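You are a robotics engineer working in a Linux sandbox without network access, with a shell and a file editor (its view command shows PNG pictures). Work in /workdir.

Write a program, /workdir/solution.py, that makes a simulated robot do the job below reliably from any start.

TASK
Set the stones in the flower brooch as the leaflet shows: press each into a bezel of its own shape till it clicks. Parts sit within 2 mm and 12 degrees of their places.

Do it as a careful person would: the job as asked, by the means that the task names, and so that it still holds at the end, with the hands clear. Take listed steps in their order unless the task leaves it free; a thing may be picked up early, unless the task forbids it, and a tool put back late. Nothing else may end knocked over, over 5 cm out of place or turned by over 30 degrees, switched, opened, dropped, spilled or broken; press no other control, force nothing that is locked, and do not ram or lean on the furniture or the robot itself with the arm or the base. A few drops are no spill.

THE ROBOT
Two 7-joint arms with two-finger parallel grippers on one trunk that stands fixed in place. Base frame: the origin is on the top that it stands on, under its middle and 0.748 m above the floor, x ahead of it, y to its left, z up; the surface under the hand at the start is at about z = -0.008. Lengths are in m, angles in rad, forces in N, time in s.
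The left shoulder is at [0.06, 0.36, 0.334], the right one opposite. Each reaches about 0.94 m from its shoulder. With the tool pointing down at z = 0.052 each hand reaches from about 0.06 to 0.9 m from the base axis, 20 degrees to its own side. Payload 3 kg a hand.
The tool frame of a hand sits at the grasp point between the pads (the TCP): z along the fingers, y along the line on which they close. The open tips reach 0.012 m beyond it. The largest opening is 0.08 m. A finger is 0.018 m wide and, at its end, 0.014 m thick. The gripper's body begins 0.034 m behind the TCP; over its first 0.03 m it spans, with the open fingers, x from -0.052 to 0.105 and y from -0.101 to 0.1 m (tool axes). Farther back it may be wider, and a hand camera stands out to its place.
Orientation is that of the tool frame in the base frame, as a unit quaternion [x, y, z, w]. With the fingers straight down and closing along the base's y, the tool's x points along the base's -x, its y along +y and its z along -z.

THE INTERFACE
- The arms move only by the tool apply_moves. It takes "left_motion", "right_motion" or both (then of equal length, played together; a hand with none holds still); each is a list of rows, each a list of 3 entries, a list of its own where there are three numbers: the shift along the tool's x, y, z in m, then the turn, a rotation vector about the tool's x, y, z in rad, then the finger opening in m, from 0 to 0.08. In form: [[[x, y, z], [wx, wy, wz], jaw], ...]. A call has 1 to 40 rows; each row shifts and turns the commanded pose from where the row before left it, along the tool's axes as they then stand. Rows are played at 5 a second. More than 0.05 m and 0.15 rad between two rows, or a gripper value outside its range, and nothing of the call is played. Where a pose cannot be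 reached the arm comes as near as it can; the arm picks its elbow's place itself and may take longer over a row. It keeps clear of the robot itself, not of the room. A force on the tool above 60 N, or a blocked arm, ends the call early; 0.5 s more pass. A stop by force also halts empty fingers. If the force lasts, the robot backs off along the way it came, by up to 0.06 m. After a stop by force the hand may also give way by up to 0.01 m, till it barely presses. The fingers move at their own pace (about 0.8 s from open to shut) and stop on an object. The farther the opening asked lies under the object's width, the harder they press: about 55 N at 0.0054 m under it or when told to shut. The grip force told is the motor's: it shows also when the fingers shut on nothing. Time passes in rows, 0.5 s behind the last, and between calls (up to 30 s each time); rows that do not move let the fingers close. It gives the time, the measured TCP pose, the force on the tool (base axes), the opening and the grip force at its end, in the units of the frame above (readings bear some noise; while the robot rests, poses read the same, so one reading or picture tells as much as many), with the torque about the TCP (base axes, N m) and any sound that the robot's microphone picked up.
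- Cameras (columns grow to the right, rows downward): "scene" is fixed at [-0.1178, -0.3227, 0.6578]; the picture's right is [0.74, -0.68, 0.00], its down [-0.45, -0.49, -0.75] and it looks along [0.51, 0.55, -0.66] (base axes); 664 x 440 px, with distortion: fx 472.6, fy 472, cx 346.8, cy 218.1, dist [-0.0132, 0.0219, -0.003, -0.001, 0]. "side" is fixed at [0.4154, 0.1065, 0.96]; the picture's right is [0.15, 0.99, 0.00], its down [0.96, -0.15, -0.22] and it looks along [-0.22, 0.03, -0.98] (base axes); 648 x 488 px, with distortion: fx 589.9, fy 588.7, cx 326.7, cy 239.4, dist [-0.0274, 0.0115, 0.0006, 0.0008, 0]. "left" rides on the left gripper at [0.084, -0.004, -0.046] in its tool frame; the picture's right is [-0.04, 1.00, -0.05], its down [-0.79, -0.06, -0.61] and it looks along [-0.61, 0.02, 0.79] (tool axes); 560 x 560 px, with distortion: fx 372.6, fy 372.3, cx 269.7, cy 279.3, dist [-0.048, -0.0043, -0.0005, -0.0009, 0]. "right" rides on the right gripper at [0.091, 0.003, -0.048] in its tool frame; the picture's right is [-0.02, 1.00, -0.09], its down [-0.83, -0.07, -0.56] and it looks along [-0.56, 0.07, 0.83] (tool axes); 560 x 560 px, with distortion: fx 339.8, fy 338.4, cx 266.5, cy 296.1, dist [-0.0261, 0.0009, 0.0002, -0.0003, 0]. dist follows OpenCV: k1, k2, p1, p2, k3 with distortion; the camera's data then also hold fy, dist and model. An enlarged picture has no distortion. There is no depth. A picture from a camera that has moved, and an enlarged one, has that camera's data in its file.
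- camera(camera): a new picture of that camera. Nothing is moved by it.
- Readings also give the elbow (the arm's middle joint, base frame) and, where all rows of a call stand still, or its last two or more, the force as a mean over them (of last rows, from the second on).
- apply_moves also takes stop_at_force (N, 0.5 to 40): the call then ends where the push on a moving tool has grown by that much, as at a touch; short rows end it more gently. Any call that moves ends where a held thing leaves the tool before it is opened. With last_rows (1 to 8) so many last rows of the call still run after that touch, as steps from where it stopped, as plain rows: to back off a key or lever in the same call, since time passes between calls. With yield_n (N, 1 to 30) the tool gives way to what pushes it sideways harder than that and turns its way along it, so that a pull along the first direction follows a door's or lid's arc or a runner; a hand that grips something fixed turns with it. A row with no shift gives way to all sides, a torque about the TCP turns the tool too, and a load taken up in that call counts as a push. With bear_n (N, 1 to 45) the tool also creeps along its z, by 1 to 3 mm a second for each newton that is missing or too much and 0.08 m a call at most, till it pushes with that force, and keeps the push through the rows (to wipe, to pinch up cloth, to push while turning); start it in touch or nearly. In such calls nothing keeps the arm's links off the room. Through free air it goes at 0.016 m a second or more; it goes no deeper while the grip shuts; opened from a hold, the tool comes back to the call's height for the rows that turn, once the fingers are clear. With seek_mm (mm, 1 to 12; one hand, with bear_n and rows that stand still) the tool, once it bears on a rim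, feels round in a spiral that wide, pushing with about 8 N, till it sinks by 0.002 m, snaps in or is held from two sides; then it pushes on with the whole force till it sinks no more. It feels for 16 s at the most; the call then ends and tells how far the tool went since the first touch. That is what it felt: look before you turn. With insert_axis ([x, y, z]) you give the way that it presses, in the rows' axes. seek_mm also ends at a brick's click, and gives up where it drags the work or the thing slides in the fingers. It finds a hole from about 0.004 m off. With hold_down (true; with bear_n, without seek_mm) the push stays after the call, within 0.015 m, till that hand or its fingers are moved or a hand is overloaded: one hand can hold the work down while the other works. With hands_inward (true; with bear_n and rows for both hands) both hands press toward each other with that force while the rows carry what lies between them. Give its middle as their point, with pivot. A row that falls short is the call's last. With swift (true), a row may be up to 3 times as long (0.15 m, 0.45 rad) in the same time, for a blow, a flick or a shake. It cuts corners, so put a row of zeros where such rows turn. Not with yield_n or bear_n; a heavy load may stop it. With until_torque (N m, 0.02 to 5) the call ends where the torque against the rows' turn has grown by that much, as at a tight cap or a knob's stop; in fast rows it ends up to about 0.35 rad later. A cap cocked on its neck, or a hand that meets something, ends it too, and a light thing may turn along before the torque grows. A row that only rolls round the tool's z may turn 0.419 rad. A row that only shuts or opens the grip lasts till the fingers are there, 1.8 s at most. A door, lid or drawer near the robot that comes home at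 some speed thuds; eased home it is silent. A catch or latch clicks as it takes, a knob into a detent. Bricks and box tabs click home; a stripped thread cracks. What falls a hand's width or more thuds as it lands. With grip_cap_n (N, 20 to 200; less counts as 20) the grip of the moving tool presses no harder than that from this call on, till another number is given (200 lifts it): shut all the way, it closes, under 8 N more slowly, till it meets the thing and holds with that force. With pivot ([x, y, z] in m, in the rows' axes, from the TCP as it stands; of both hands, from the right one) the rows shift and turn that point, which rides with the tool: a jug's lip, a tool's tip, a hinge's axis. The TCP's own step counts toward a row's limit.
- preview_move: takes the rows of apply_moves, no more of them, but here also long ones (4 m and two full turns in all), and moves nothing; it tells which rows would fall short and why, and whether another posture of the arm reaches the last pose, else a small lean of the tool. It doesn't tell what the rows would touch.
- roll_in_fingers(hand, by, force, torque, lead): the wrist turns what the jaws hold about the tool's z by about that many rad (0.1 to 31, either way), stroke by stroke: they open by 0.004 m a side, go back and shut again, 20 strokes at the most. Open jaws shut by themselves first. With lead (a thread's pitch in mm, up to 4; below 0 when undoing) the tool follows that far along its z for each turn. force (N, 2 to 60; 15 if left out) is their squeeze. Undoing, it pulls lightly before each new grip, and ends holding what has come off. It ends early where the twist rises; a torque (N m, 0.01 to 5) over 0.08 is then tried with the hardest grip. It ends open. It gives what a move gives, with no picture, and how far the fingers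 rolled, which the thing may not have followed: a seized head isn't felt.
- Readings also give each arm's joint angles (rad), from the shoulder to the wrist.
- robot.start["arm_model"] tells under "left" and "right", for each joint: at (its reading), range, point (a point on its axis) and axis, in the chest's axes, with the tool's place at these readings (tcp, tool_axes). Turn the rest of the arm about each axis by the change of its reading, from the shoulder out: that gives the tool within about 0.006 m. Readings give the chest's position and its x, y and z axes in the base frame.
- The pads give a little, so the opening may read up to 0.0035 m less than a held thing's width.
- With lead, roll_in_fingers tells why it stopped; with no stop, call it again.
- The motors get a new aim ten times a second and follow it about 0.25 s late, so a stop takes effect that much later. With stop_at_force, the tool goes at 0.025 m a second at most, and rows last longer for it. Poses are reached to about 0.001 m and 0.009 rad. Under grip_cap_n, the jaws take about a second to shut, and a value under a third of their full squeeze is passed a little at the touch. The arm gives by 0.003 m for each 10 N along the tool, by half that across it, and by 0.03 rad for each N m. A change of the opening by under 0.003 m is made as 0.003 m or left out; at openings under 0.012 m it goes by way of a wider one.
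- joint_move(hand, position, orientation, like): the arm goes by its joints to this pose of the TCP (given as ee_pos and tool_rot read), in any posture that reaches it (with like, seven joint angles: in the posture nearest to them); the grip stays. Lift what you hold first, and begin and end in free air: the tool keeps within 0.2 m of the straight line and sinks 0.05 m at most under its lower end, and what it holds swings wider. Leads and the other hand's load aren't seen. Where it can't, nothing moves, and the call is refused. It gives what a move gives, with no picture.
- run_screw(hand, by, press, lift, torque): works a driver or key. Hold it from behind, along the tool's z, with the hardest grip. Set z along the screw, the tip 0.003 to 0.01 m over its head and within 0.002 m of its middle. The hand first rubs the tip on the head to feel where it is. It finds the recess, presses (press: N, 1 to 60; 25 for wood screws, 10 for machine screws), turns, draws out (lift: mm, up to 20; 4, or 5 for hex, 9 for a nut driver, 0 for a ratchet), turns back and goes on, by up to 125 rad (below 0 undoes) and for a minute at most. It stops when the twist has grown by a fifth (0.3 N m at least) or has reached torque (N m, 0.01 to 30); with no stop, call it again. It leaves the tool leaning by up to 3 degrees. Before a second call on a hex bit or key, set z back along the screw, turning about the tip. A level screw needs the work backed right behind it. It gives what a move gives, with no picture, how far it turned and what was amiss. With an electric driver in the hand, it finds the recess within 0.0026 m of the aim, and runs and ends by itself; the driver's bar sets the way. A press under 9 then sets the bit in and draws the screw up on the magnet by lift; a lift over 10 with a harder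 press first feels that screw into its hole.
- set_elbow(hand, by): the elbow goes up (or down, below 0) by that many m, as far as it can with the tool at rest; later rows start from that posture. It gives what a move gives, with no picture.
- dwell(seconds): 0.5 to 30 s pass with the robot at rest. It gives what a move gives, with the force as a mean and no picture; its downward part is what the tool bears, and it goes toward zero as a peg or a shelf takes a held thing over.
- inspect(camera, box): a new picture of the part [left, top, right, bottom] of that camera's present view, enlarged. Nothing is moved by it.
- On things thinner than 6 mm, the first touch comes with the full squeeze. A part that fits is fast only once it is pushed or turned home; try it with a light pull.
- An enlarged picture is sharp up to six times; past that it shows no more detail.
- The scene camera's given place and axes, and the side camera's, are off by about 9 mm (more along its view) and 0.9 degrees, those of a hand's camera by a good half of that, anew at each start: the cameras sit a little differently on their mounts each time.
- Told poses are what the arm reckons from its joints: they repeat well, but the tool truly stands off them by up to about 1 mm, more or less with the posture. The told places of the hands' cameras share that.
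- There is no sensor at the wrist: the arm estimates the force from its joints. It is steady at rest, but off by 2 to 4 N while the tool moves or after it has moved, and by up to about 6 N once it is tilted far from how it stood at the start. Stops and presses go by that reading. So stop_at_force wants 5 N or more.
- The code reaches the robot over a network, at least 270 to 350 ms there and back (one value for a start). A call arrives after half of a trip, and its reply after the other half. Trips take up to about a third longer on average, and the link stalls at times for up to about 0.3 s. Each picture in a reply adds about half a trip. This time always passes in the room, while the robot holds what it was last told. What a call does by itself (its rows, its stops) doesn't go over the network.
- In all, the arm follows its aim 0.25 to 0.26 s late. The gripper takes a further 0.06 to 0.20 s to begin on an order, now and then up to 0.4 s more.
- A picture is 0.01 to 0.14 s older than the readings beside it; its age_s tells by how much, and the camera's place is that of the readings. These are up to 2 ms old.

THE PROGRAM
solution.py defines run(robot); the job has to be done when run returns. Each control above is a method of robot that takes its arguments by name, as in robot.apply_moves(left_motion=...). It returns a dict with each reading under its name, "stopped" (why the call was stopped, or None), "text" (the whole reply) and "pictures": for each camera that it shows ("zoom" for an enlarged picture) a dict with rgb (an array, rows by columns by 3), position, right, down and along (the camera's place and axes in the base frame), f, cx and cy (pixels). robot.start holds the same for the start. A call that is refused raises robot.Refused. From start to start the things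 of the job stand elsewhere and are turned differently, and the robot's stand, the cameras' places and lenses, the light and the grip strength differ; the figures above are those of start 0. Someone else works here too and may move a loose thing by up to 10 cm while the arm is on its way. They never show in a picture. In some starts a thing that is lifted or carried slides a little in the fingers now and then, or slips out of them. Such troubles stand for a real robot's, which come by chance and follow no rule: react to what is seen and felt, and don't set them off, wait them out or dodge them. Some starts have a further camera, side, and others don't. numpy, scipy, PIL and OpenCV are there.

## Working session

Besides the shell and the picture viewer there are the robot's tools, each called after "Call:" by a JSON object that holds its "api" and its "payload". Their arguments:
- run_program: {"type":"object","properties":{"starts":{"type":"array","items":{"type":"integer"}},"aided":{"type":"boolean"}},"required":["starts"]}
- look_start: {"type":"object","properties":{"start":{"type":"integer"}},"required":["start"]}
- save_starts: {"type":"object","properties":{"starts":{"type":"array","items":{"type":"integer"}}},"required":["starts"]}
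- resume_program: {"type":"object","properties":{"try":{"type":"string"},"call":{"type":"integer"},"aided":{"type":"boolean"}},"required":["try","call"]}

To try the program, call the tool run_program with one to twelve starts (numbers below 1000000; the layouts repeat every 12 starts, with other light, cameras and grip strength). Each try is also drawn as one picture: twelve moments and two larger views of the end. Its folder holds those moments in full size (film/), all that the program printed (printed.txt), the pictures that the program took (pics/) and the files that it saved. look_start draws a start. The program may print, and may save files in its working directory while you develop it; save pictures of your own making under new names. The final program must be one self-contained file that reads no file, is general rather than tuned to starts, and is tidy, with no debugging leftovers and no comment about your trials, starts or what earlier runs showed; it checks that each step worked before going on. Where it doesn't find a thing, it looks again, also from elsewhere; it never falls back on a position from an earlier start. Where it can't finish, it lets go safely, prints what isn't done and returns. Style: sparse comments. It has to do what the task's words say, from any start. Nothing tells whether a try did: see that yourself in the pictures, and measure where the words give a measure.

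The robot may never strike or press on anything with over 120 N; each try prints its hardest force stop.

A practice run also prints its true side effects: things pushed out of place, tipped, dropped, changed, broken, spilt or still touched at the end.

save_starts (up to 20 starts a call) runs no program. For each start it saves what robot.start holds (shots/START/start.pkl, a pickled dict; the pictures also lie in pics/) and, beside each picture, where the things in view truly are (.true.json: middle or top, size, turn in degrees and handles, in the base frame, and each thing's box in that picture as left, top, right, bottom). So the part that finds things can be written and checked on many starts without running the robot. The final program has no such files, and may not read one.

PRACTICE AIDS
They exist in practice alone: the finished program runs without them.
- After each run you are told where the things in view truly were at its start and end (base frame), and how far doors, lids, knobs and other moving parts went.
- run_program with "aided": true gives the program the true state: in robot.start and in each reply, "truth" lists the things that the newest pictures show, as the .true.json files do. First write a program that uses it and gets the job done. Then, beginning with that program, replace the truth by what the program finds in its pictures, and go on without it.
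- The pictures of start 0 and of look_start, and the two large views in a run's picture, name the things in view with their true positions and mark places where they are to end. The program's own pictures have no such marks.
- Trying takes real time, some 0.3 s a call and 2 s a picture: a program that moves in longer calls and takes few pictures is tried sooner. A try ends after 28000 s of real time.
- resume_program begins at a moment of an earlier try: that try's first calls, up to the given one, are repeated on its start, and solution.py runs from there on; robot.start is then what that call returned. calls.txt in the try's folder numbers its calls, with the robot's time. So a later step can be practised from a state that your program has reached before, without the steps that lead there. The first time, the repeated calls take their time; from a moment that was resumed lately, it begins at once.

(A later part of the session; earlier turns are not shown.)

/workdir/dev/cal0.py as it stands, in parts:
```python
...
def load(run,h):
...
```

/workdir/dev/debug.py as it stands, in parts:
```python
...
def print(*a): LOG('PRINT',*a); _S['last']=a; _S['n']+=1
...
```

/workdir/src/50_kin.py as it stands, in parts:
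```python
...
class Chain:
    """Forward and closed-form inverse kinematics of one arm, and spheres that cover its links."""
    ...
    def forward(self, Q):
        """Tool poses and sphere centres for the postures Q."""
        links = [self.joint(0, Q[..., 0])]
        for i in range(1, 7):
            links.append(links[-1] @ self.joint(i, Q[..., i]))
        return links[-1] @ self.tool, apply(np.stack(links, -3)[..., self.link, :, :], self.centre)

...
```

```bash
cd /workdir && sh dev/lg 016_start18 | grep -n -m1 -B14 "GRASP None"; grep -n "REFUSED\|PRINT" runs/016_start5/log.txt | cut -c1-230 | head -20; python dev/jumps.py 016 | tail -30
```

```text
33- 274 rec v[62, 63] petal [250.4 181.1 9.6] yaw-164 tilt0 q0.99 / petal t180 0.97 bud t179 0.46 | TRUE [250. 181. 9.] -164.0 0
34- 274 EXAMINED petal [250.4 181.1 9.6] yaw-164 tilt0 q0.99
35- 274 GRASP ('right', '[253.6 182. 20.8] yaw16 lean-0 roll0', 'w14.0', True, 'c0.0') cpu0.6
36- 283 fit pick v64 petal [249.9 181.2 9.5] yaw-164 tilt0 q0.91 d(tool) [0.5 0.2 0. ] | TRUE [250. 181. 9.] -164.0 0
37- 289 PICKED w 0.0126 short [0. 0. 0.3]
38- 293 fit line_up v66 petal [320.3 313.4 37.8] yaw-92 tilt0 q0.85 d(tool) [1.5 0. 0.2] | TRUE [320. 313. 38.] -92.0 1
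39- 304 PUSH True [-3 -1 0][-0.5 0.1 4.7] [-2 -3 0][ 0.2 -0.9 4.5] [-1 -1 -1][ 0.8 -0.1 2. ]! [ 2 5 10][ 0.2 -1.1 0.4] snap [0 0 0][ 0. -0.9 0.4]
40- 317 rec v[67, 68] petal [196.7 338.8 -2.6] yaw137 tilt1 q0.85 / petal t180 0.84 leaf t1 0.39 | TRUE [196. 340. -2.] 137.0 0
41- 317 EXAMINED petal [196.7 338.8 -2.6] yaw137 tilt1 q0.85
42- 317 GRASP ('right', '[201.1 340.4 8.1] yaw-165 lean26 roll0', 'w20.1', False, 'c5.0') cpu3.9
43- 329 fit pick v69 petal [197.7 339.2 -2.9] yaw138 tilt0 q0.76 d(tool) [ 1.1 -0.1 -0.2] | TRUE [196. 340. -2.] 137.0 0
44- 335 PRINT petal: the fingers did not close on the stone
45- 349 rec v[70, 71] petal [187.1 337.1 -2.8] yaw-166 tilt0 q0.84 / petal t180 0.79 bud t0 0.37 | TRUE [186. 337. -2.] -166.0 0
46- 349 EXAMINED petal [187.1 337.1 -2.8] yaw-166 tilt0 q0.84
47: 349 GRASP None cpu4.3
46:  142   REFUSED left [ 0.12 -0.39  0.13  2.22  0.05  1.31 -0.05] [-1.65  0.2   1.52  2.92 -0.6   0.38  0.99] [-1.47  0.23  1.33  2.94 -0.99  0.27  0.86] [353. 316.  71.] it found no way there; nothing
47:  142   REFUSED left [ 0.12 -0.39  0.13  2.22  0.05  1.31 -0.05] [-1.65  0.2   1.52  2.92 -0.6   0.38  0.99] [-1.55  0.38  1.36  2.91 -1.2   0.4   1.  ] [353. 316.  71.] it found no way there; nothing
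48:  142   REFUSED left [ 0.12 -0.39  0.13  2.22  0.05  1.31 -0.05] [-1.65  0.2   1.52  2.92 -0.6   0.38  0.99] [-1.42  0.14  1.33  2.97 -0.79  0.2   0.72] [353. 316.  71.] it found no way there; nothing
49:  142   REFUSED left [ 0.12 -0.39  0.13  2.22  0.05  1.31 -0.05] [-1.65  0.2   1.52  2.92 -0.6   0.38  0.99] [-1.63  0.6   1.39  2.89 -1.37  0.6   1.09] [353. 316.  71.] it found no way there; nothing
50:  142 PRINT pearl: a pose is out of reach
101:  414   REFUSED left [ 0.13 -0.39  0.13  2.23  0.05  1.3  -0.04] [-2.36  0.49  1.5   2.72 -0.78  0.93 -2.93] [-2.5   0.61  1.39  2.9  -1.39  0.61 -2.8 ] [284. 550.  71.] it found no way there; nothing
102:  414   REFUSED left [ 0.13 -0.39  0.13  2.23  0.05  1.3  -0.04] [-2.36  0.49  1.5   2.72 -0.78  0.93 -2.93] [-2.42  0.38  1.37  2.92 -1.21  0.39 -2.9 ] [284. 550.  71.] it found no way there; nothing
103:  414   REFUSED left [ 0.13 -0.39  0.13  2.23  0.05  1.3  -0.04] [-2.36  0.49  1.5   2.72 -0.78  0.93 -2.93] [-2.69  1.49  1.36  2.9  -1.75  1.44 -2.8 ] [284. 550.  71.] it found no way there; nothing
107:  435   REFUSED left [ 0.13 -0.39  0.13  2.23  0.05  1.3  -0.04] [ 0.03  0.42 -0.94  2.59 -2.24 -0.45 -1.59] [ 0.97 -0.24 -1.85  2.93 -1.81  0.07 -2.11] [320. 475.  85.] it found no way there; nothing
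108:  437   REFUSED left [ 0.13 -0.39  0.13  2.23  0.05  1.3  -0.04] [-0.1   0.17 -0.77  2.83 -1.86 -0.24 -2.  ] [-0.    0.05  0.12  2.94 -0.04  0.15 -2.9 ] [381. 318.  71.] it found no way there; nothing
109:  437   REFUSED left [ 0.13 -0.39  0.13  2.23  0.05  1.3  -0.04] [-0.1   0.17 -0.77  2.83 -1.86 -0.24 -2.  ] [ 0.22  0.05 -0.08  2.94  0.03  0.15 -2.94] [381. 318.  71.] it found no way there; nothing
110:  437   REFUSED left [ 0.13 -0.39  0.13  2.23  0.05  1.3  -0.04] [-0.1   0.17 -0.77  2.83 -1.86 -0.24 -2.  ] [ 0.43  0.05 -0.27  2.94  0.09  0.15 -2.99] [381. 318.  71.] it found no way there; nothing
111:  437 PRINT petal: a pose is out of reach
113:  437   REFUSED left [ 0.13 -0.39  0.13  2.23  0.05  1.3  -0.04] [-0.1   0.17 -0.77  2.83 -1.86 -0.24 -2.  ] [ 0.39  0.17  0.18  2.74 -0.13  0.24 -2.11] [385. 141.  71.] it found no way there; nothing
114:  437   REFUSED left [ 0.13 -0.39  0.13  2.23  0.05  1.3  -0.04] [-0.1   0.17 -0.77  2.83 -1.86 -0.24 -2.  ] [ 0.6   0.17 -0.    2.74  0.    0.24 -2.2 ] [385. 141.  71.] it found no way there; nothing
115:  437   REFUSED left [ 0.13 -0.39  0.13  2.23  0.05  1.3  -0.04] [-0.1   0.17 -0.77  2.83 -1.86 -0.24 -2.  ] [ 0.8   0.17 -0.18  2.74  0.13  0.24 -2.29] [385. 141.  71.] it found no way there; nothing
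116:  437   REFUSED left [ 0.13 -0.39  0.13  2.23  0.05  1.3  -0.04] [-0.1   0.17 -0.77  2.83 -1.86 -0.24 -2.  ] [ 0.19  0.18  0.35  2.73 -0.26  0.25 -2.02] [385. 141.  71.] it found no way there; nothing
117:  437 PRINT petal: a pose is out of reach
119:  437   REFUSED left [ 0.13 -0.39  0.13  2.23  0.05  1.3  -0.04] [-0.1   0.17 -0.77  2.83 -1.86 -0.24 -2.  ] [ 0.44  0.17  0.13  2.74 -0.1   0.24 -1.78] [385. 142.  71.] it found no way there; nothing
120:  437   REFUSED left [ 0.13 -0.39  0.13  2.23  0.05  1.3  -0.04] [-0.1   0.17 -0.77  2.83 -1.86 -0.24 -2.  ] [ 0.65  0.17 -0.05  2.74  0.03  0.23 -1.88] [385. 142.  71.] it found no way there; nothing
1532 83 {'it found no way there; nothing moved'}
d ok [ -1.97  10.01  12.11  13.49  16.66  19.73 136.96] no [ -1.14  15.92 276.28 280.22 286.3  429.66 572.89]
dt ok [ -6.3    5.45  10.28  11.84  14.28  16.44 122.58] no [ 14.31 126.81 181.54 217.38 217.38 217.38 240.09]
do ok [ 24.5   57.62  78.49 108.51 132.01 158.03 276.98] no [ 52.76  73.97 115.56 115.56 115.56 338.9  387.4 ]
016_start0 left d 83 83 109 [0, 6, 17] dt 240 [39, 6, 31] do 280 [370. 730. 430.] 0.92
016_start18 left d 431 430 430 [39, 17, 22] dt 182 [39, 23, 31] do 63 [348. 298.  64.] 0.74
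016_start18 right d 34 -1 -1 [39, 23, 2] dt 121 [39, 20, 31] do 356 [205. 279. 144.] 0.27
016_start18 right d 23 12 16 [25, 15, 3] dt 153 [27, 22, 31] do 359 [224. 269. 125.] 0.41
016_start5 left d 462 443 443 [39, 17, 22] dt 178 [39, 23, 31] do 62 [353. 316.  71.] 0.38
016_start5 left d 573 573 574 [0, 6, 5] dt 216 [39, 22, 31] do 75 [284. 550.  71.] 0.61
016_start5 left d 493 418 418 [39, 9, 14] dt 217 [0, 22, 31] do 111 [381. 318.  71.] 1.82
016_start5 left d 493 280 280 [39, 17, 22] dt 217 [0, 22, 31] do 116 [385. 141.  71.] 1.86
016_start5 left d 493 281 281 [39, 17, 22] dt 217 [0, 22, 31] do 116 [385. 142.  71.] 1.90
016_start5 left d 493 279 279 [39, 17, 22] dt 217 [0, 22, 31] do 116 [385. 140.  71.] 1.90
016_start5 left d 493 279 279 [39, 17, 22] dt 217 [0, 22, 31] do 116 [385. 141.  71.] 1.57
016_start5 left d 493 285 285 [39, 17, 22] dt 217 [0, 22, 31] do 116 [385. 142.  71.] 1.80
016_start5 left d 493 282 282 [39, 17, 22] dt 217 [0, 22, 31] do 116 [384. 143.  71.] 1.93
016_start5 left d 493 278 278 [39, 17, 22] dt 217 [0, 22, 31] do 116 [384. 142.  71.] 1.86
016_start5 left d 493 278 278 [39, 17, 22] dt 217 [0, 22, 31] do 116 [385. 139.  71.] 1.87
016_start5 left d 493 283 283 [39, 17, 22] dt 217 [0, 22, 31] do 116 [386. 141.  71.] 1.81
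016_start5 left d 493 276 276 [39, 17, 22] dt 217 [0, 22, 31] do 116 [386. 140.  71.] 1.93
016_start5 left d 493 276 276 [39, 17, 22] dt 217 [0, 22, 31] do 116 [384. 142.  71.] 1.64
016_start5 left d 493 288 288 [39, 17, 22] dt 217 [0, 22, 31] do 116 [384. 143.  71.] 1.96
016_start5 left d 493 282 282 [39, 17, 22] dt 217 [0, 22, 31] do 116 [383. 143.  71.] 1.90
016_start5 left d 493 360 360 [39, 17, 22] dt 217 [0, 22, 31] do 115 [365. 230.  76.] 1.29
```

```bash
cd /workdir && cat > tmp/j.py <<'E'
import sys; sys.path.insert(0,'dev')
from rv import *
rows=[]
for f in sorted(glob.glob('runs/01[4-9]*/jumps.pkl')+glob.glob('runs/0[2-9]*/jumps.pkl')):
    try: st,J=pickle.load(open(f,'rb'))
    except Exception: continue
    ch={s:Chain(st,s) for s in('left','right')}
    for hand,qr,ql,goal,err in J:
        c=ch[hand]; q=qr if hand=='right' else ql
        def feat(q):
            C=c.forward(q)[1]; i=np.flatnonzero(c.link>=4)[2:9]
            P=C[i]; d=np.linalg.norm(P-np.column_stack([np.tile(c.shoulder[:2],(len(P),1)),np.clip(P[:,2],0,.333)]),axis=1)
            return d*1e3
        rows.append((f[5:-10],hand,feat(q),feat(goal),q,goal,err))
ok=[r for r in rows if not r[6]]; print(len(ok))
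print('ok start min',np.sort([r[2] for r in ok],0)[[0,1,3,10]].round()); print('ok goal',np.sort([r[3] for r in ok],0)[[0,1,3,10]].round()); print(np.sort([r[5][3] for r in ok])[-20:])
seen=set()
for r in rows:
    if r[6]:
        k=(r[0],tuple(r[4].round(1)),tuple((r[3]/20).round()))
        if k not in seen: seen.add(k); print(r[0],r[1],r[2].round(),r[3].round(),r[4][3].round(2),r[5][3].round(2))
E
python tmp/j.py
```

```text
3402
ok start min [[175. 143. 171. 222. 166. 162. 177.]
 [181. 151. 181. 225. 180. 178. 193.]
 [193. 167. 184. 226. 191. 197. 206.]
 [214. 200. 222. 231. 255. 262. 239.]]
ok goal [[180. 151. 180. 225. 167. 163. 178.]
 [181. 152. 181. 225. 180. 178. 193.]
 [193. 167. 183. 226. 192. 197. 207.]
 [213. 199. 221. 234. 255. 261. 239.]]
[2.97 2.97 2.97 2.97 2.97 2.97 2.97 2.97 2.97 2.97 2.97 2.97 2.97 2.97 2.97 2.97 2.97 2.98 2.98 2.98]
014_start1 right [478. 523. 562. 532. 619. 587. 551.] [484. 527. 581. 585. 673. 673. 673.] 1.95 1.71
014_start1 right [478. 523. 562. 532. 619. 587. 551.] [472. 510. 569. 589. 673. 673. 673.] 1.95 1.69
014_start1 right [478. 523. 562. 532. 619. 587. 551.] [466. 503. 564. 592. 673. 673. 673.] 1.95 1.68
014_start1 right [492. 536. 588. 589. 677. 677. 677.] [491. 535. 587. 589. 677. 677. 677.] 1.68 1.68
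014_start1 right [492. 536. 588. 589. 677. 677. 677.] [484. 526. 580. 590. 677. 677. 677.] 1.68 1.68
014_start1 right [489. 531. 591. 608. 694. 692. 690.] [472. 510. 570. 595. 677. 677. 677.] 1.59 1.65
014_start1 right [491. 535. 587. 589. 677. 677. 677.] [491. 535. 587. 589. 677. 677. 677.] 1.68 1.68
014_start1 right [491. 535. 587. 589. 677. 677. 677.] [484. 526. 581. 590. 677. 677. 677.] 1.68 1.68
014_start1 right [478. 518. 575. 590. 677. 675. 674.] [473. 511. 570. 595. 677. 677. 677.] 1.68 1.65
014_start1 left [209. 196. 215. 235. 321. 292. 266.] [386. 415. 438. 402. 484. 484. 484.] 2.97 2.43
014_start1 left [236. 230. 250. 263. 353. 323. 295.] [395. 426. 449. 406. 484. 484. 484.] 2.88 2.42
014_start1 left [236. 230. 250. 263. 353. 323. 295.] [408. 443. 465. 413. 484. 484. 484.] 2.88 2.39
014_start1 left [236. 230. 250. 263. 353. 323. 295.] [314. 326. 350. 344. 438. 406. 374.] 2.88 2.63
014_start1 left [224. 219. 233. 233. 315. 277. 237.] [412. 447. 470. 421. 495. 495. 495.] 2.98 2.37
014_start1 left [245. 241. 261. 273. 353. 316. 276.] [426. 464. 486. 429. 495. 495. 495.] 2.85 2.34
014_start1 left [273. 275. 299. 311. 394. 358. 319.] [434. 475. 497. 436. 495. 495. 495.] 2.74 2.32
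014_start1 left [336. 353. 379. 372. 459. 422. 381.] [439. 480. 502. 439. 495. 495. 495.] 2.54 2.3
014_start1 right [410. 439. 478. 473. 571. 553. 536.] [545. 601. 669. 676. 766. 763. 763.] 2.18 1.17
014_start10 left [196. 167. 192. 264. 255. 264. 275.] [242. 228. 257. 311. 266. 266. 266.] 2.86 2.71
014_start10 left [196. 167. 192. 264. 255. 264. 275.] [258. 250. 278. 323. 266. 266. 266.] 2.86 2.67
014_start3 right [362. 381. 411. 416. 503. 503. 503.] [436. 469. 511. 510. 598. 598. 598.] 2.38 2.03
014_start3 right [362. 381. 411. 416. 503. 503. 503.] [447. 484. 523. 511. 598. 598. 598.] 2.38 2.03
014_start3 right [362. 381. 411. 416. 503. 503. 503.] [426. 456. 500. 512. 598. 598. 598.] 2.38 2.02
014_start3 right [432. 466. 501. 484. 572. 571. 569.] [460. 500. 537. 513. 598. 598. 598.] 2.13 2.02
014_start3 right [350. 368. 393. 385. 473. 473. 473.] [396. 423. 455. 448. 536. 536. 536.] 2.48 2.26
014_start3 right [350. 368. 393. 385. 473. 473. 473.] [385. 409. 443. 449. 536. 536. 536.] 2.48 2.26
014_start3 right [350. 368. 393. 385. 473. 473. 473.] [376. 396. 434. 452. 536. 536. 536.] 2.48 2.25
014_start3 right [364. 382. 419. 434. 521. 518. 515.] [369. 385. 427. 457. 536. 536. 536.] 2.31 2.23
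014_start6 left [253. 257. 265. 247. 336. 335. 333.] [271. 284. 282. 224. 294. 294. 294.] 2.92 2.98
014_start6 left [253. 257. 265. 247. 336. 335. 333.] [284. 300. 297. 233. 294. 294. 294.] 2.92 2.95
014_start6 left [281. 293. 297. 254. 337. 332. 326.] [296. 315. 313. 244. 294. 294. 294.] 2.9 2.92
014_start6 left [281. 293. 297. 254. 337. 332. 326.] [304. 324. 323. 251. 294. 294. 294.] 2.9 2.89
014_start6 right [511. 559. 624. 641. 725. 726. 726.] [489. 531. 590. 607. 688. 692. 697.] 1.41 1.58
014_start6 right [511. 559. 624. 641. 725. 726. 726.] [484. 524. 585. 610. 688. 692. 697.] 1.41 1.56
014_start6 right [496. 539. 606. 633. 715. 714. 713.] [475. 512. 578. 618. 688. 692. 697.] 1.45 1.52
014_start6 right [492. 535. 594. 606. 692. 692. 692.] [494. 537. 600. 620. 704. 704. 704.] 1.61 1.53
014_start6 right [492. 535. 594. 606. 692. 692. 692.] [503. 548. 615. 636. 720. 720. 720.] 1.61 1.44
014_start6 right [487. 528. 595. 625. 706. 705. 704.] [523. 572. 640. 660. 744. 744. 744.] 1.51 1.27
014_start6 right [487. 528. 595. 625. 706. 705. 704.] [517. 565. 635. 663. 744. 744. 744.] 1.51 1.24
014_start6 right [499. 547. 588. 556. 613. 633. 657.] [498. 546. 588. 559. 624. 640. 659.] 1.8 1.79
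014_start6 right [439. 467. 525. 565. 606. 629. 658.] [446. 473. 529. 569. 624. 640. 659.] 1.78 1.72
014_start6 right [439. 467. 525. 565. 606. 629. 658.] [445. 473. 535. 579. 623. 643. 668.] 1.78 1.71
014_start6 right [522. 572. 643. 665. 748. 748. 748.] [540. 595. 666. 680. 774. 761. 746.] 1.24 1.11
014_start6 right [522. 572. 644. 669. 755. 750. 744.] [534. 587. 661. 683. 774. 761. 746.] 1.22 1.09
014_start6 right [418. 448. 485. 486. 573. 573. 573.] [416. 446. 484. 485. 572. 572. 572.] 2.12 2.12
014_start6 right [418. 448. 485. 486. 573. 573. 573.] [428. 461. 496. 484. 572. 572. 572.] 2.12 2.12
014_start6 right [418. 448. 485. 486. 573. 573. 573.] [406. 433. 473. 487. 572. 572. 572.] 2.12 2.12
014_start6 right [418. 448. 485. 486. 573. 573. 573.] [440. 477. 510. 486. 572. 572. 572.] 2.12 2.12
014_start6 right [384. 405. 447. 470. 555. 552. 548.] [413. 441. 480. 485. 572. 572. 572.] 2.18 2.12
014_start6 right [384. 405. 447. 470. 555. 552. 548.] [421. 452. 491. 487. 577. 575. 573.] 2.18 2.12
014_start6 right [384. 405. 447. 470. 555. 552. 548.] [403. 428. 470. 488. 572. 572. 572.] 2.18 2.11
014_start6 right [411. 439. 479. 482. 573. 569. 564.] [431. 465. 500. 485. 572. 572. 572.] 2.14 2.12
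014_start6 right [414. 442. 481. 485. 573. 572. 572.] [414. 443. 481. 485. 572. 572. 572.] 2.12 2.12
014_start6 right [414. 442. 481. 485. 573. 572. 572.] [425. 458. 493. 484. 572. 572. 572.] 2.12 2.13
014_start6 right [414. 442. 481. 485. 573. 572. 572.] [405. 430. 472. 487. 572. 572. 572.] 2.12 2.12
014_start6 right [425. 457. 495. 489. 578. 577. 576.] [438. 474. 507. 486. 572. 572. 572.] 2.11 2.12
014_start6 right [421. 452. 489. 485. 573. 573. 573.] [421. 452. 488. 484. 572. 572. 572.] 2.12 2.13
014_start6 right [421. 452. 489. 485. 573. 573. 573.] [410. 438. 477. 485. 572. 572. 572.] 2.12 2.12
014_start6 right [421. 452. 489. 485. 573. 573. 573.] [432. 467. 501. 485. 572. 572. 572.] 2.12 2.12
014_start6 right [406. 432. 473. 485. 571. 571. 570.] [401. 425. 468. 488. 572. 572. 572.] 2.13 2.11
014_start7 right [365. 382. 424. 448. 533. 529. 525.] [362. 375. 424. 466. 538. 538. 538.] 2.27 2.21
014_start7 right [365. 382. 424. 448. 533. 529. 525.] [359. 371. 422. 471. 538. 538. 538.] 2.27 2.19
014_start7 right [365. 382. 424. 448. 533. 529. 525.] [358. 368. 422. 477. 538. 538. 538.] 2.27 2.17
014_start7 right [364. 379. 425. 456. 541. 533. 524.] [357. 368. 423. 480. 538. 538. 538.] 2.24 2.15
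014_start7 right [433. 463. 516. 542. 632. 608. 579.] [436. 466. 517. 543. 633. 609. 580.] 1.9 1.88
014_start7 right [335. 341. 389. 438. 504. 504. 504.] [367. 381. 431. 473. 551. 543. 536.] 2.31 2.18
014_start7 right [431. 460. 514. 542. 631. 607. 577.] [432. 461. 513. 542. 631. 606. 577.] 1.9 1.88
014_start7 left [198. 181. 201. 230. 166. 162. 177.] [250. 242. 271. 306. 239. 238. 238.] 2.98 2.74
014_start7 left [198. 181. 201. 230. 166. 162. 177.] [249. 242. 263. 292. 220. 220. 220.] 2.98 2.77
014_start7 right [336. 351. 380. 381. 478. 460. 446.] [378. 396. 444. 477. 555. 555. 555.] 2.51 2.17
014_start7 right [336. 351. 380. 381. 478. 460. 446.] [372. 387. 439. 487. 555. 555. 555.] 2.51 2.13
014_start7 right [371. 388. 432. 457. 548. 531. 514.] [370. 384. 439. 492. 555. 555. 555.] 2.24 2.11
014_start7 right [448. 489. 517. 470. 550. 536. 524.] [525. 579. 625. 587. 674. 660. 647.] 2.16 1.67
014_start9 right [426. 458. 497. 498. 586. 586. 586.] [458. 496. 541. 542. 630. 630. 630.] 2.08 1.9
014_start9 right [426. 458. 497. 498. 586. 586. 586.] [470. 511. 554. 542. 630. 630. 630.] 2.08 1.9
014_start9 right [426. 458. 497. 498. 586. 586. 586.] [448. 483. 531. 544. 630. 630. 630.] 2.08 1.89
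014_start9 right [439. 471. 520. 536. 622. 621. 620.] [440. 471. 523. 547. 630. 630. 630.] 1.92 1.87
014_start9 right [434. 465. 514. 530. 615. 615. 614.] [449. 484. 532. 539. 628. 626. 624.] 1.95 1.91
014_start9 right [434. 465. 514. 530. 615. 615. 614.] [444. 479. 525. 532. 620. 619. 617.] 1.95 1.94
014_start9 right [434. 465. 514. 530. 615. 615. 614.] [456. 494. 539. 536. 624. 624. 623.] 1.95 1.93
014_start9 right [434. 465. 514. 530. 615. 615. 614.] [431. 460. 512. 535. 618. 617. 616.] 1.95 1.94
014_start9 right [439. 472. 518. 525. 613. 612. 612.] [455. 492. 538. 542. 630. 630. 630.] 1.97 1.9
014_start9 right [439. 472. 518. 525. 613. 612. 612.] [466. 507. 550. 542. 630. 630. 630.] 1.97 1.9
014_start9 right [439. 472. 518. 525. 613. 612. 612.] [446. 479. 529. 545. 630. 630. 630.] 1.97 1.89
014_start9 right [439. 472. 518. 525. 613. 612. 612.] [438. 468. 521. 549. 630. 630. 630.] 1.97 1.87
014_start9 right [439. 472. 518. 525. 613. 612. 612.] [430. 458. 513. 542. 624. 622. 619.] 1.97 1.9
014_start9 right [442. 476. 521. 522. 608. 610. 614.] [450. 486. 533. 536. 624. 624. 623.] 1.99 1.93
014_start9 right [442. 476. 521. 522. 608. 610. 614.] [446. 481. 526. 527. 615. 615. 614.] 1.99 1.96
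014_start9 right [429. 460. 505. 509. 595. 597. 601.] [457. 494. 540. 542. 630. 630. 630.] 2.04 1.9
014_start9 right [429. 460. 505. 509. 595. 597. 601.] [447. 480. 530. 544. 630. 630. 630.] 2.04 1.89
014_start9 right [454. 491. 535. 528. 616. 616. 615.] [447. 484. 525. 516. 601. 604. 608.] 1.96 2.01
014_start9 right [449. 485. 528. 520. 609. 608. 608.] [424. 455. 494. 491. 576. 579. 583.] 2.0 2.11
014_start9 right [449. 485. 528. 520. 609. 608. 608.] [443. 476. 528. 543. 631. 628. 624.] 2.0 1.9
014_start9 right [445. 479. 530. 540. 629. 626. 625.] [441. 473. 524. 547. 630. 630. 630.] 1.92 1.88
014_start9 right [464. 504. 548. 542. 630. 630. 630.] [452. 489. 533. 526. 615. 614. 613.] 1.9 1.97
014_start9 right [475. 517. 562. 553. 641. 641. 641.] [468. 508. 551. 542. 630. 630. 630.] 1.85 1.9
014_start9 right [475. 517. 562. 553. 641. 641. 641.] [471. 511. 562. 566. 657. 653. 648.] 1.85 1.8
014_start9 right [457. 493. 546. 559. 648. 644. 639.] [436. 466. 520. 550. 630. 630. 630.] 1.83 1.86
014_start9 right [457. 493. 546. 559. 648. 644. 639.] [452. 487. 536. 542. 631. 629. 626.] 1.83 1.9
014_start9 right [457. 493. 546. 559. 648. 644. 639.] [468. 507. 558. 562. 653. 648. 644.] 1.83 1.82
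014_start9 right [457. 493. 546. 559. 648. 644. 639.] [447. 480. 535. 558. 644. 640. 634.] 1.83 1.84
014_start9 right [457. 493. 546. 559. 648. 644. 639.] [453. 488. 539. 548. 637. 634. 629.] 1.83 1.88
014_start9 right [457. 493. 546. 559. 648. 644. 639.] [467. 507. 556. 556. 648. 643. 638.] 1.83 1.85
014_start9 right [456. 492. 539. 543. 630. 630. 630.] [485. 530. 574. 557. 644. 644. 644.] 1.89 1.83
014_start9 right [463. 501. 551. 557. 645. 645. 645.] [485. 527. 579. 579. 666. 667. 668.] 1.83 1.74
014_start9 right [463. 501. 551. 557. 645. 645. 645.] [469. 508. 559. 568. 654. 655. 656.] 1.83 1.78
014_start9 right [400. 427. 465. 465. 550. 553. 557.] [422. 452. 492. 495. 582. 582. 582.] 2.21 2.09
014_start9 right [400. 427. 465. 465. 550. 553. 557.] [441. 477. 513. 495. 582. 582. 582.] 2.21 2.09
014_start9 right [400. 427. 465. 465. 550. 553. 557.] [412. 439. 482. 497. 582. 582. 582.] 2.21 2.08
014_start9 right [400. 427. 465. 465. 550. 553. 557.] [454. 494. 527. 498. 582. 582. 582.] 2.21 2.07
014_start9 right [464. 503. 547. 541. 629. 629. 629.] [419. 450. 490. 485. 573. 573. 573.] 1.9 2.14
014_start9 right [464. 503. 547. 541. 629. 629. 629.] [427. 461. 498. 485. 573. 573. 573.] 1.9 2.13
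014_start9 right [464. 503. 547. 541. 629. 629. 629.] [412. 441. 482. 485. 573. 573. 573.] 1.9 2.13
014_start9 right [464. 503. 547. 541. 629. 629. 629.] [435. 471. 507. 486. 573. 573. 573.] 1.9 2.13
016_start0 left [431. 465. 506. 499. 595. 567. 538.] [449. 487. 524. 501. 594. 567. 538.] 2.09 2.08
016_start1 left [332. 348. 373. 364. 453. 452. 454.] [339. 356. 382. 375. 464. 462. 461.] 2.56 2.52
016_start1 left [337. 356. 374. 356. 443. 443. 443.] [342. 361. 374. 356. 444. 443. 443.] 2.57 2.55
016_start1 left [336. 353. 373. 359. 447. 447. 447.] [327. 342. 362. 355. 443. 443. 443.] 2.56 2.58
016_start18 left [253. 256. 264. 248. 338. 336. 334.] [272. 285. 283. 225. 295. 295. 295.] 2.91 2.97
016_start18 left [253. 256. 264. 248. 338. 336. 334.] [285. 301. 299. 235. 295. 295. 295.] 2.91 2.94
016_start18 left [281. 294. 298. 254. 338. 332. 326.] [297. 316. 314. 245. 295. 295. 295.] 2.9 2.91
016_start18 left [281. 294. 298. 254. 338. 332. 326.] [305. 326. 324. 253. 295. 295. 295.] 2.9 2.89
016_start18 right [470. 508. 566. 586. 679. 665. 653.] [456. 491. 549. 574. 658. 656. 656.] 1.71 1.77
016_start18 right [480. 519. 584. 614. 695. 694. 693.] [463. 499. 555. 574. 659. 659. 659.] 1.56 1.76
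016_start18 right [489. 530. 598. 629. 708. 708. 708.] [449. 483. 539. 562. 650. 644. 640.] 1.48 1.82
016_start18 right [489. 530. 598. 629. 708. 708. 708.] [453. 487. 547. 577. 661. 656. 651.] 1.48 1.75
016_start18 right [489. 530. 598. 629. 708. 708. 708.] [464. 500. 560. 585. 672. 666. 662.] 1.48 1.71
016_start18 right [456. 490. 553. 589. 670. 665. 660.] [448. 481. 537. 560. 648. 642. 636.] 1.7 1.83
016_start18 right [407. 436. 472. 463. 558. 528. 497.] [504. 551. 608. 608. 699. 696. 696.] 2.22 1.6
016_start21 right [468. 507. 547. 541. 629. 629. 629.] [467. 508. 551. 541. 629. 629. 629.] 1.88 1.9
016_start5 left [276. 289. 293. 246. 328. 323. 316.] [284. 300. 299. 236. 298. 298. 297.] 2.92 2.94
016_start5 left [276. 289. 293. 246. 328. 323. 316.] [296. 315. 315. 246. 298. 298. 297.] 2.92 2.91
016_start5 left [276. 289. 293. 246. 328. 323. 316.] [271. 284. 283. 227. 298. 298. 297.] 2.92 2.97
016_start5 left [276. 289. 293. 246. 328. 323. 316.] [304. 325. 325. 254. 298. 298. 297.] 2.92 2.89
016_start5 left [332. 355. 366. 314. 394. 378. 358.] [302. 323. 322. 251. 294. 294. 294.] 2.72 2.9
016_start5 left [332. 355. 366. 314. 394. 378. 358.] [294. 313. 312. 243. 294. 294. 294.] 2.72 2.92
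016_start5 left [367. 395. 406. 350. 295. 295. 294.] [293. 312. 313. 240. 232. 242. 255.] 2.59 2.93
016_start5 left [318. 341. 344. 273. 250. 257. 266.] [243. 244. 250. 236. 324. 324. 324.] 2.83 2.94
016_start5 left [318. 341. 344. 273. 250. 257. 266.] [239. 239. 246. 236. 324. 324. 324.] 2.83 2.94
016_start5 left [318. 341. 344. 273. 250. 257. 266.] [298. 309. 322. 305. 392. 392. 392.] 2.83 2.74
016_start5 left [318. 341. 344. 273. 250. 257. 266.] [283. 289. 305. 305. 392. 392. 392.] 2.83 2.74
016_start5 left [318. 341. 344. 273. 250. 257. 266.] [306. 320. 332. 306. 392. 392. 392.] 2.83 2.73
016_start5 left [318. 341. 344. 273. 250. 257. 266.] [288. 295. 310. 303. 391. 391. 391.] 2.83 2.74
016_start5 left [318. 341. 344. 273. 250. 257. 266.] [303. 317. 329. 305. 391. 391. 391.] 2.83 2.74
016_start5 left [318. 341. 344. 273. 250. 257. 266.] [297. 309. 321. 301. 387. 388. 389.] 2.83 2.75
016_start5 left [318. 341. 344. 273. 250. 257. 266.] [305. 320. 331. 302. 387. 388. 389.] 2.83 2.74
016_start5 left [318. 341. 344. 273. 250. 257. 266.] [278. 283. 299. 301. 387. 388. 389.] 2.83 2.75
016_start5 left [318. 341. 344. 273. 250. 257. 266.] [314. 331. 341. 305. 387. 388. 389.] 2.83 2.73
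016_start5 left [318. 341. 344. 273. 250. 257. 266.] [287. 294. 310. 306. 394. 393. 393.] 2.83 2.73
016_start5 left [318. 341. 344. 273. 250. 257. 266.] [288. 296. 311. 301. 389. 389. 390.] 2.83 2.75
016_start5 left [318. 341. 344. 273. 250. 257. 266.] [304. 318. 330. 303. 389. 389. 390.] 2.83 2.74
016_start5 left [318. 341. 344. 273. 250. 257. 266.] [292. 300. 317. 314. 403. 401. 398.] 2.83 2.71
016_start5 left [318. 341. 344. 273. 250. 257. 266.] [300. 310. 325. 314. 403. 401. 399.] 2.83 2.71
016_start5 left [318. 341. 344. 273. 250. 257. 266.] [285. 290. 309. 315. 403. 401. 398.] 2.83 2.71
016_start5 left [318. 341. 344. 273. 250. 257. 266.] [308. 321. 334. 314. 403. 401. 399.] 2.83 2.71
016_start5 left [318. 341. 344. 273. 250. 257. 266.] [311. 326. 340. 319. 408. 405. 402.] 2.83 2.69
016_start5 left [318. 341. 344. 273. 250. 257. 266.] [282. 286. 307. 321. 408. 405. 402.] 2.83 2.69
016_start5 left [318. 341. 344. 273. 250. 257. 266.] [311. 327. 338. 307. 391. 391. 391.] 2.83 2.73
016_start5 left [318. 341. 344. 273. 250. 257. 266.] [286. 293. 308. 301. 389. 389. 389.] 2.83 2.75
016_start5 left [318. 341. 344. 273. 250. 257. 266.] [273. 285. 288. 242. 317. 320. 323.] 2.83 2.93
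016_start5 right [544. 600. 663. 661. 749. 749. 749.] [561. 622. 690. 687. 777. 774. 774.] 1.26 1.08
016_start5 right [562. 624. 699. 708. 798. 794. 789.] [565. 630. 706. 715. 803. 801. 800.] 0.8 0.68
017_start2 left [321. 339. 351. 313. 235. 236. 237.] [292. 310. 309. 243. 300. 300. 300.] 2.71 2.92
017_start2 left [321. 339. 351. 313. 235. 236. 237.] [279. 294. 293. 233. 300. 300. 300.] 2.71 2.95
017_start2 left [321. 339. 351. 313. 235. 236. 237.] [316. 338. 341. 271. 249. 253. 259.] 2.71 2.85
017_start2 left [321. 339. 351. 313. 235. 236. 237.] [316. 338. 342. 273. 243. 248. 255.] 2.71 2.84
017_start2 left [287. 302. 306. 250. 191. 198. 206.] [292. 310. 309. 243. 300. 300. 300.] 2.91 2.92
017_start2 left [287. 302. 306. 250. 191. 198. 206.] [279. 294. 293. 233. 300. 300. 300.] 2.91 2.95
017_start2 left [287. 302. 306. 250. 191. 198. 206.] [313. 335. 338. 266. 249. 254. 260.] 2.91 2.86
017_start2 left [287. 302. 306. 250. 191. 198. 206.] [301. 321. 324. 253. 232. 239. 247.] 2.91 2.9
```

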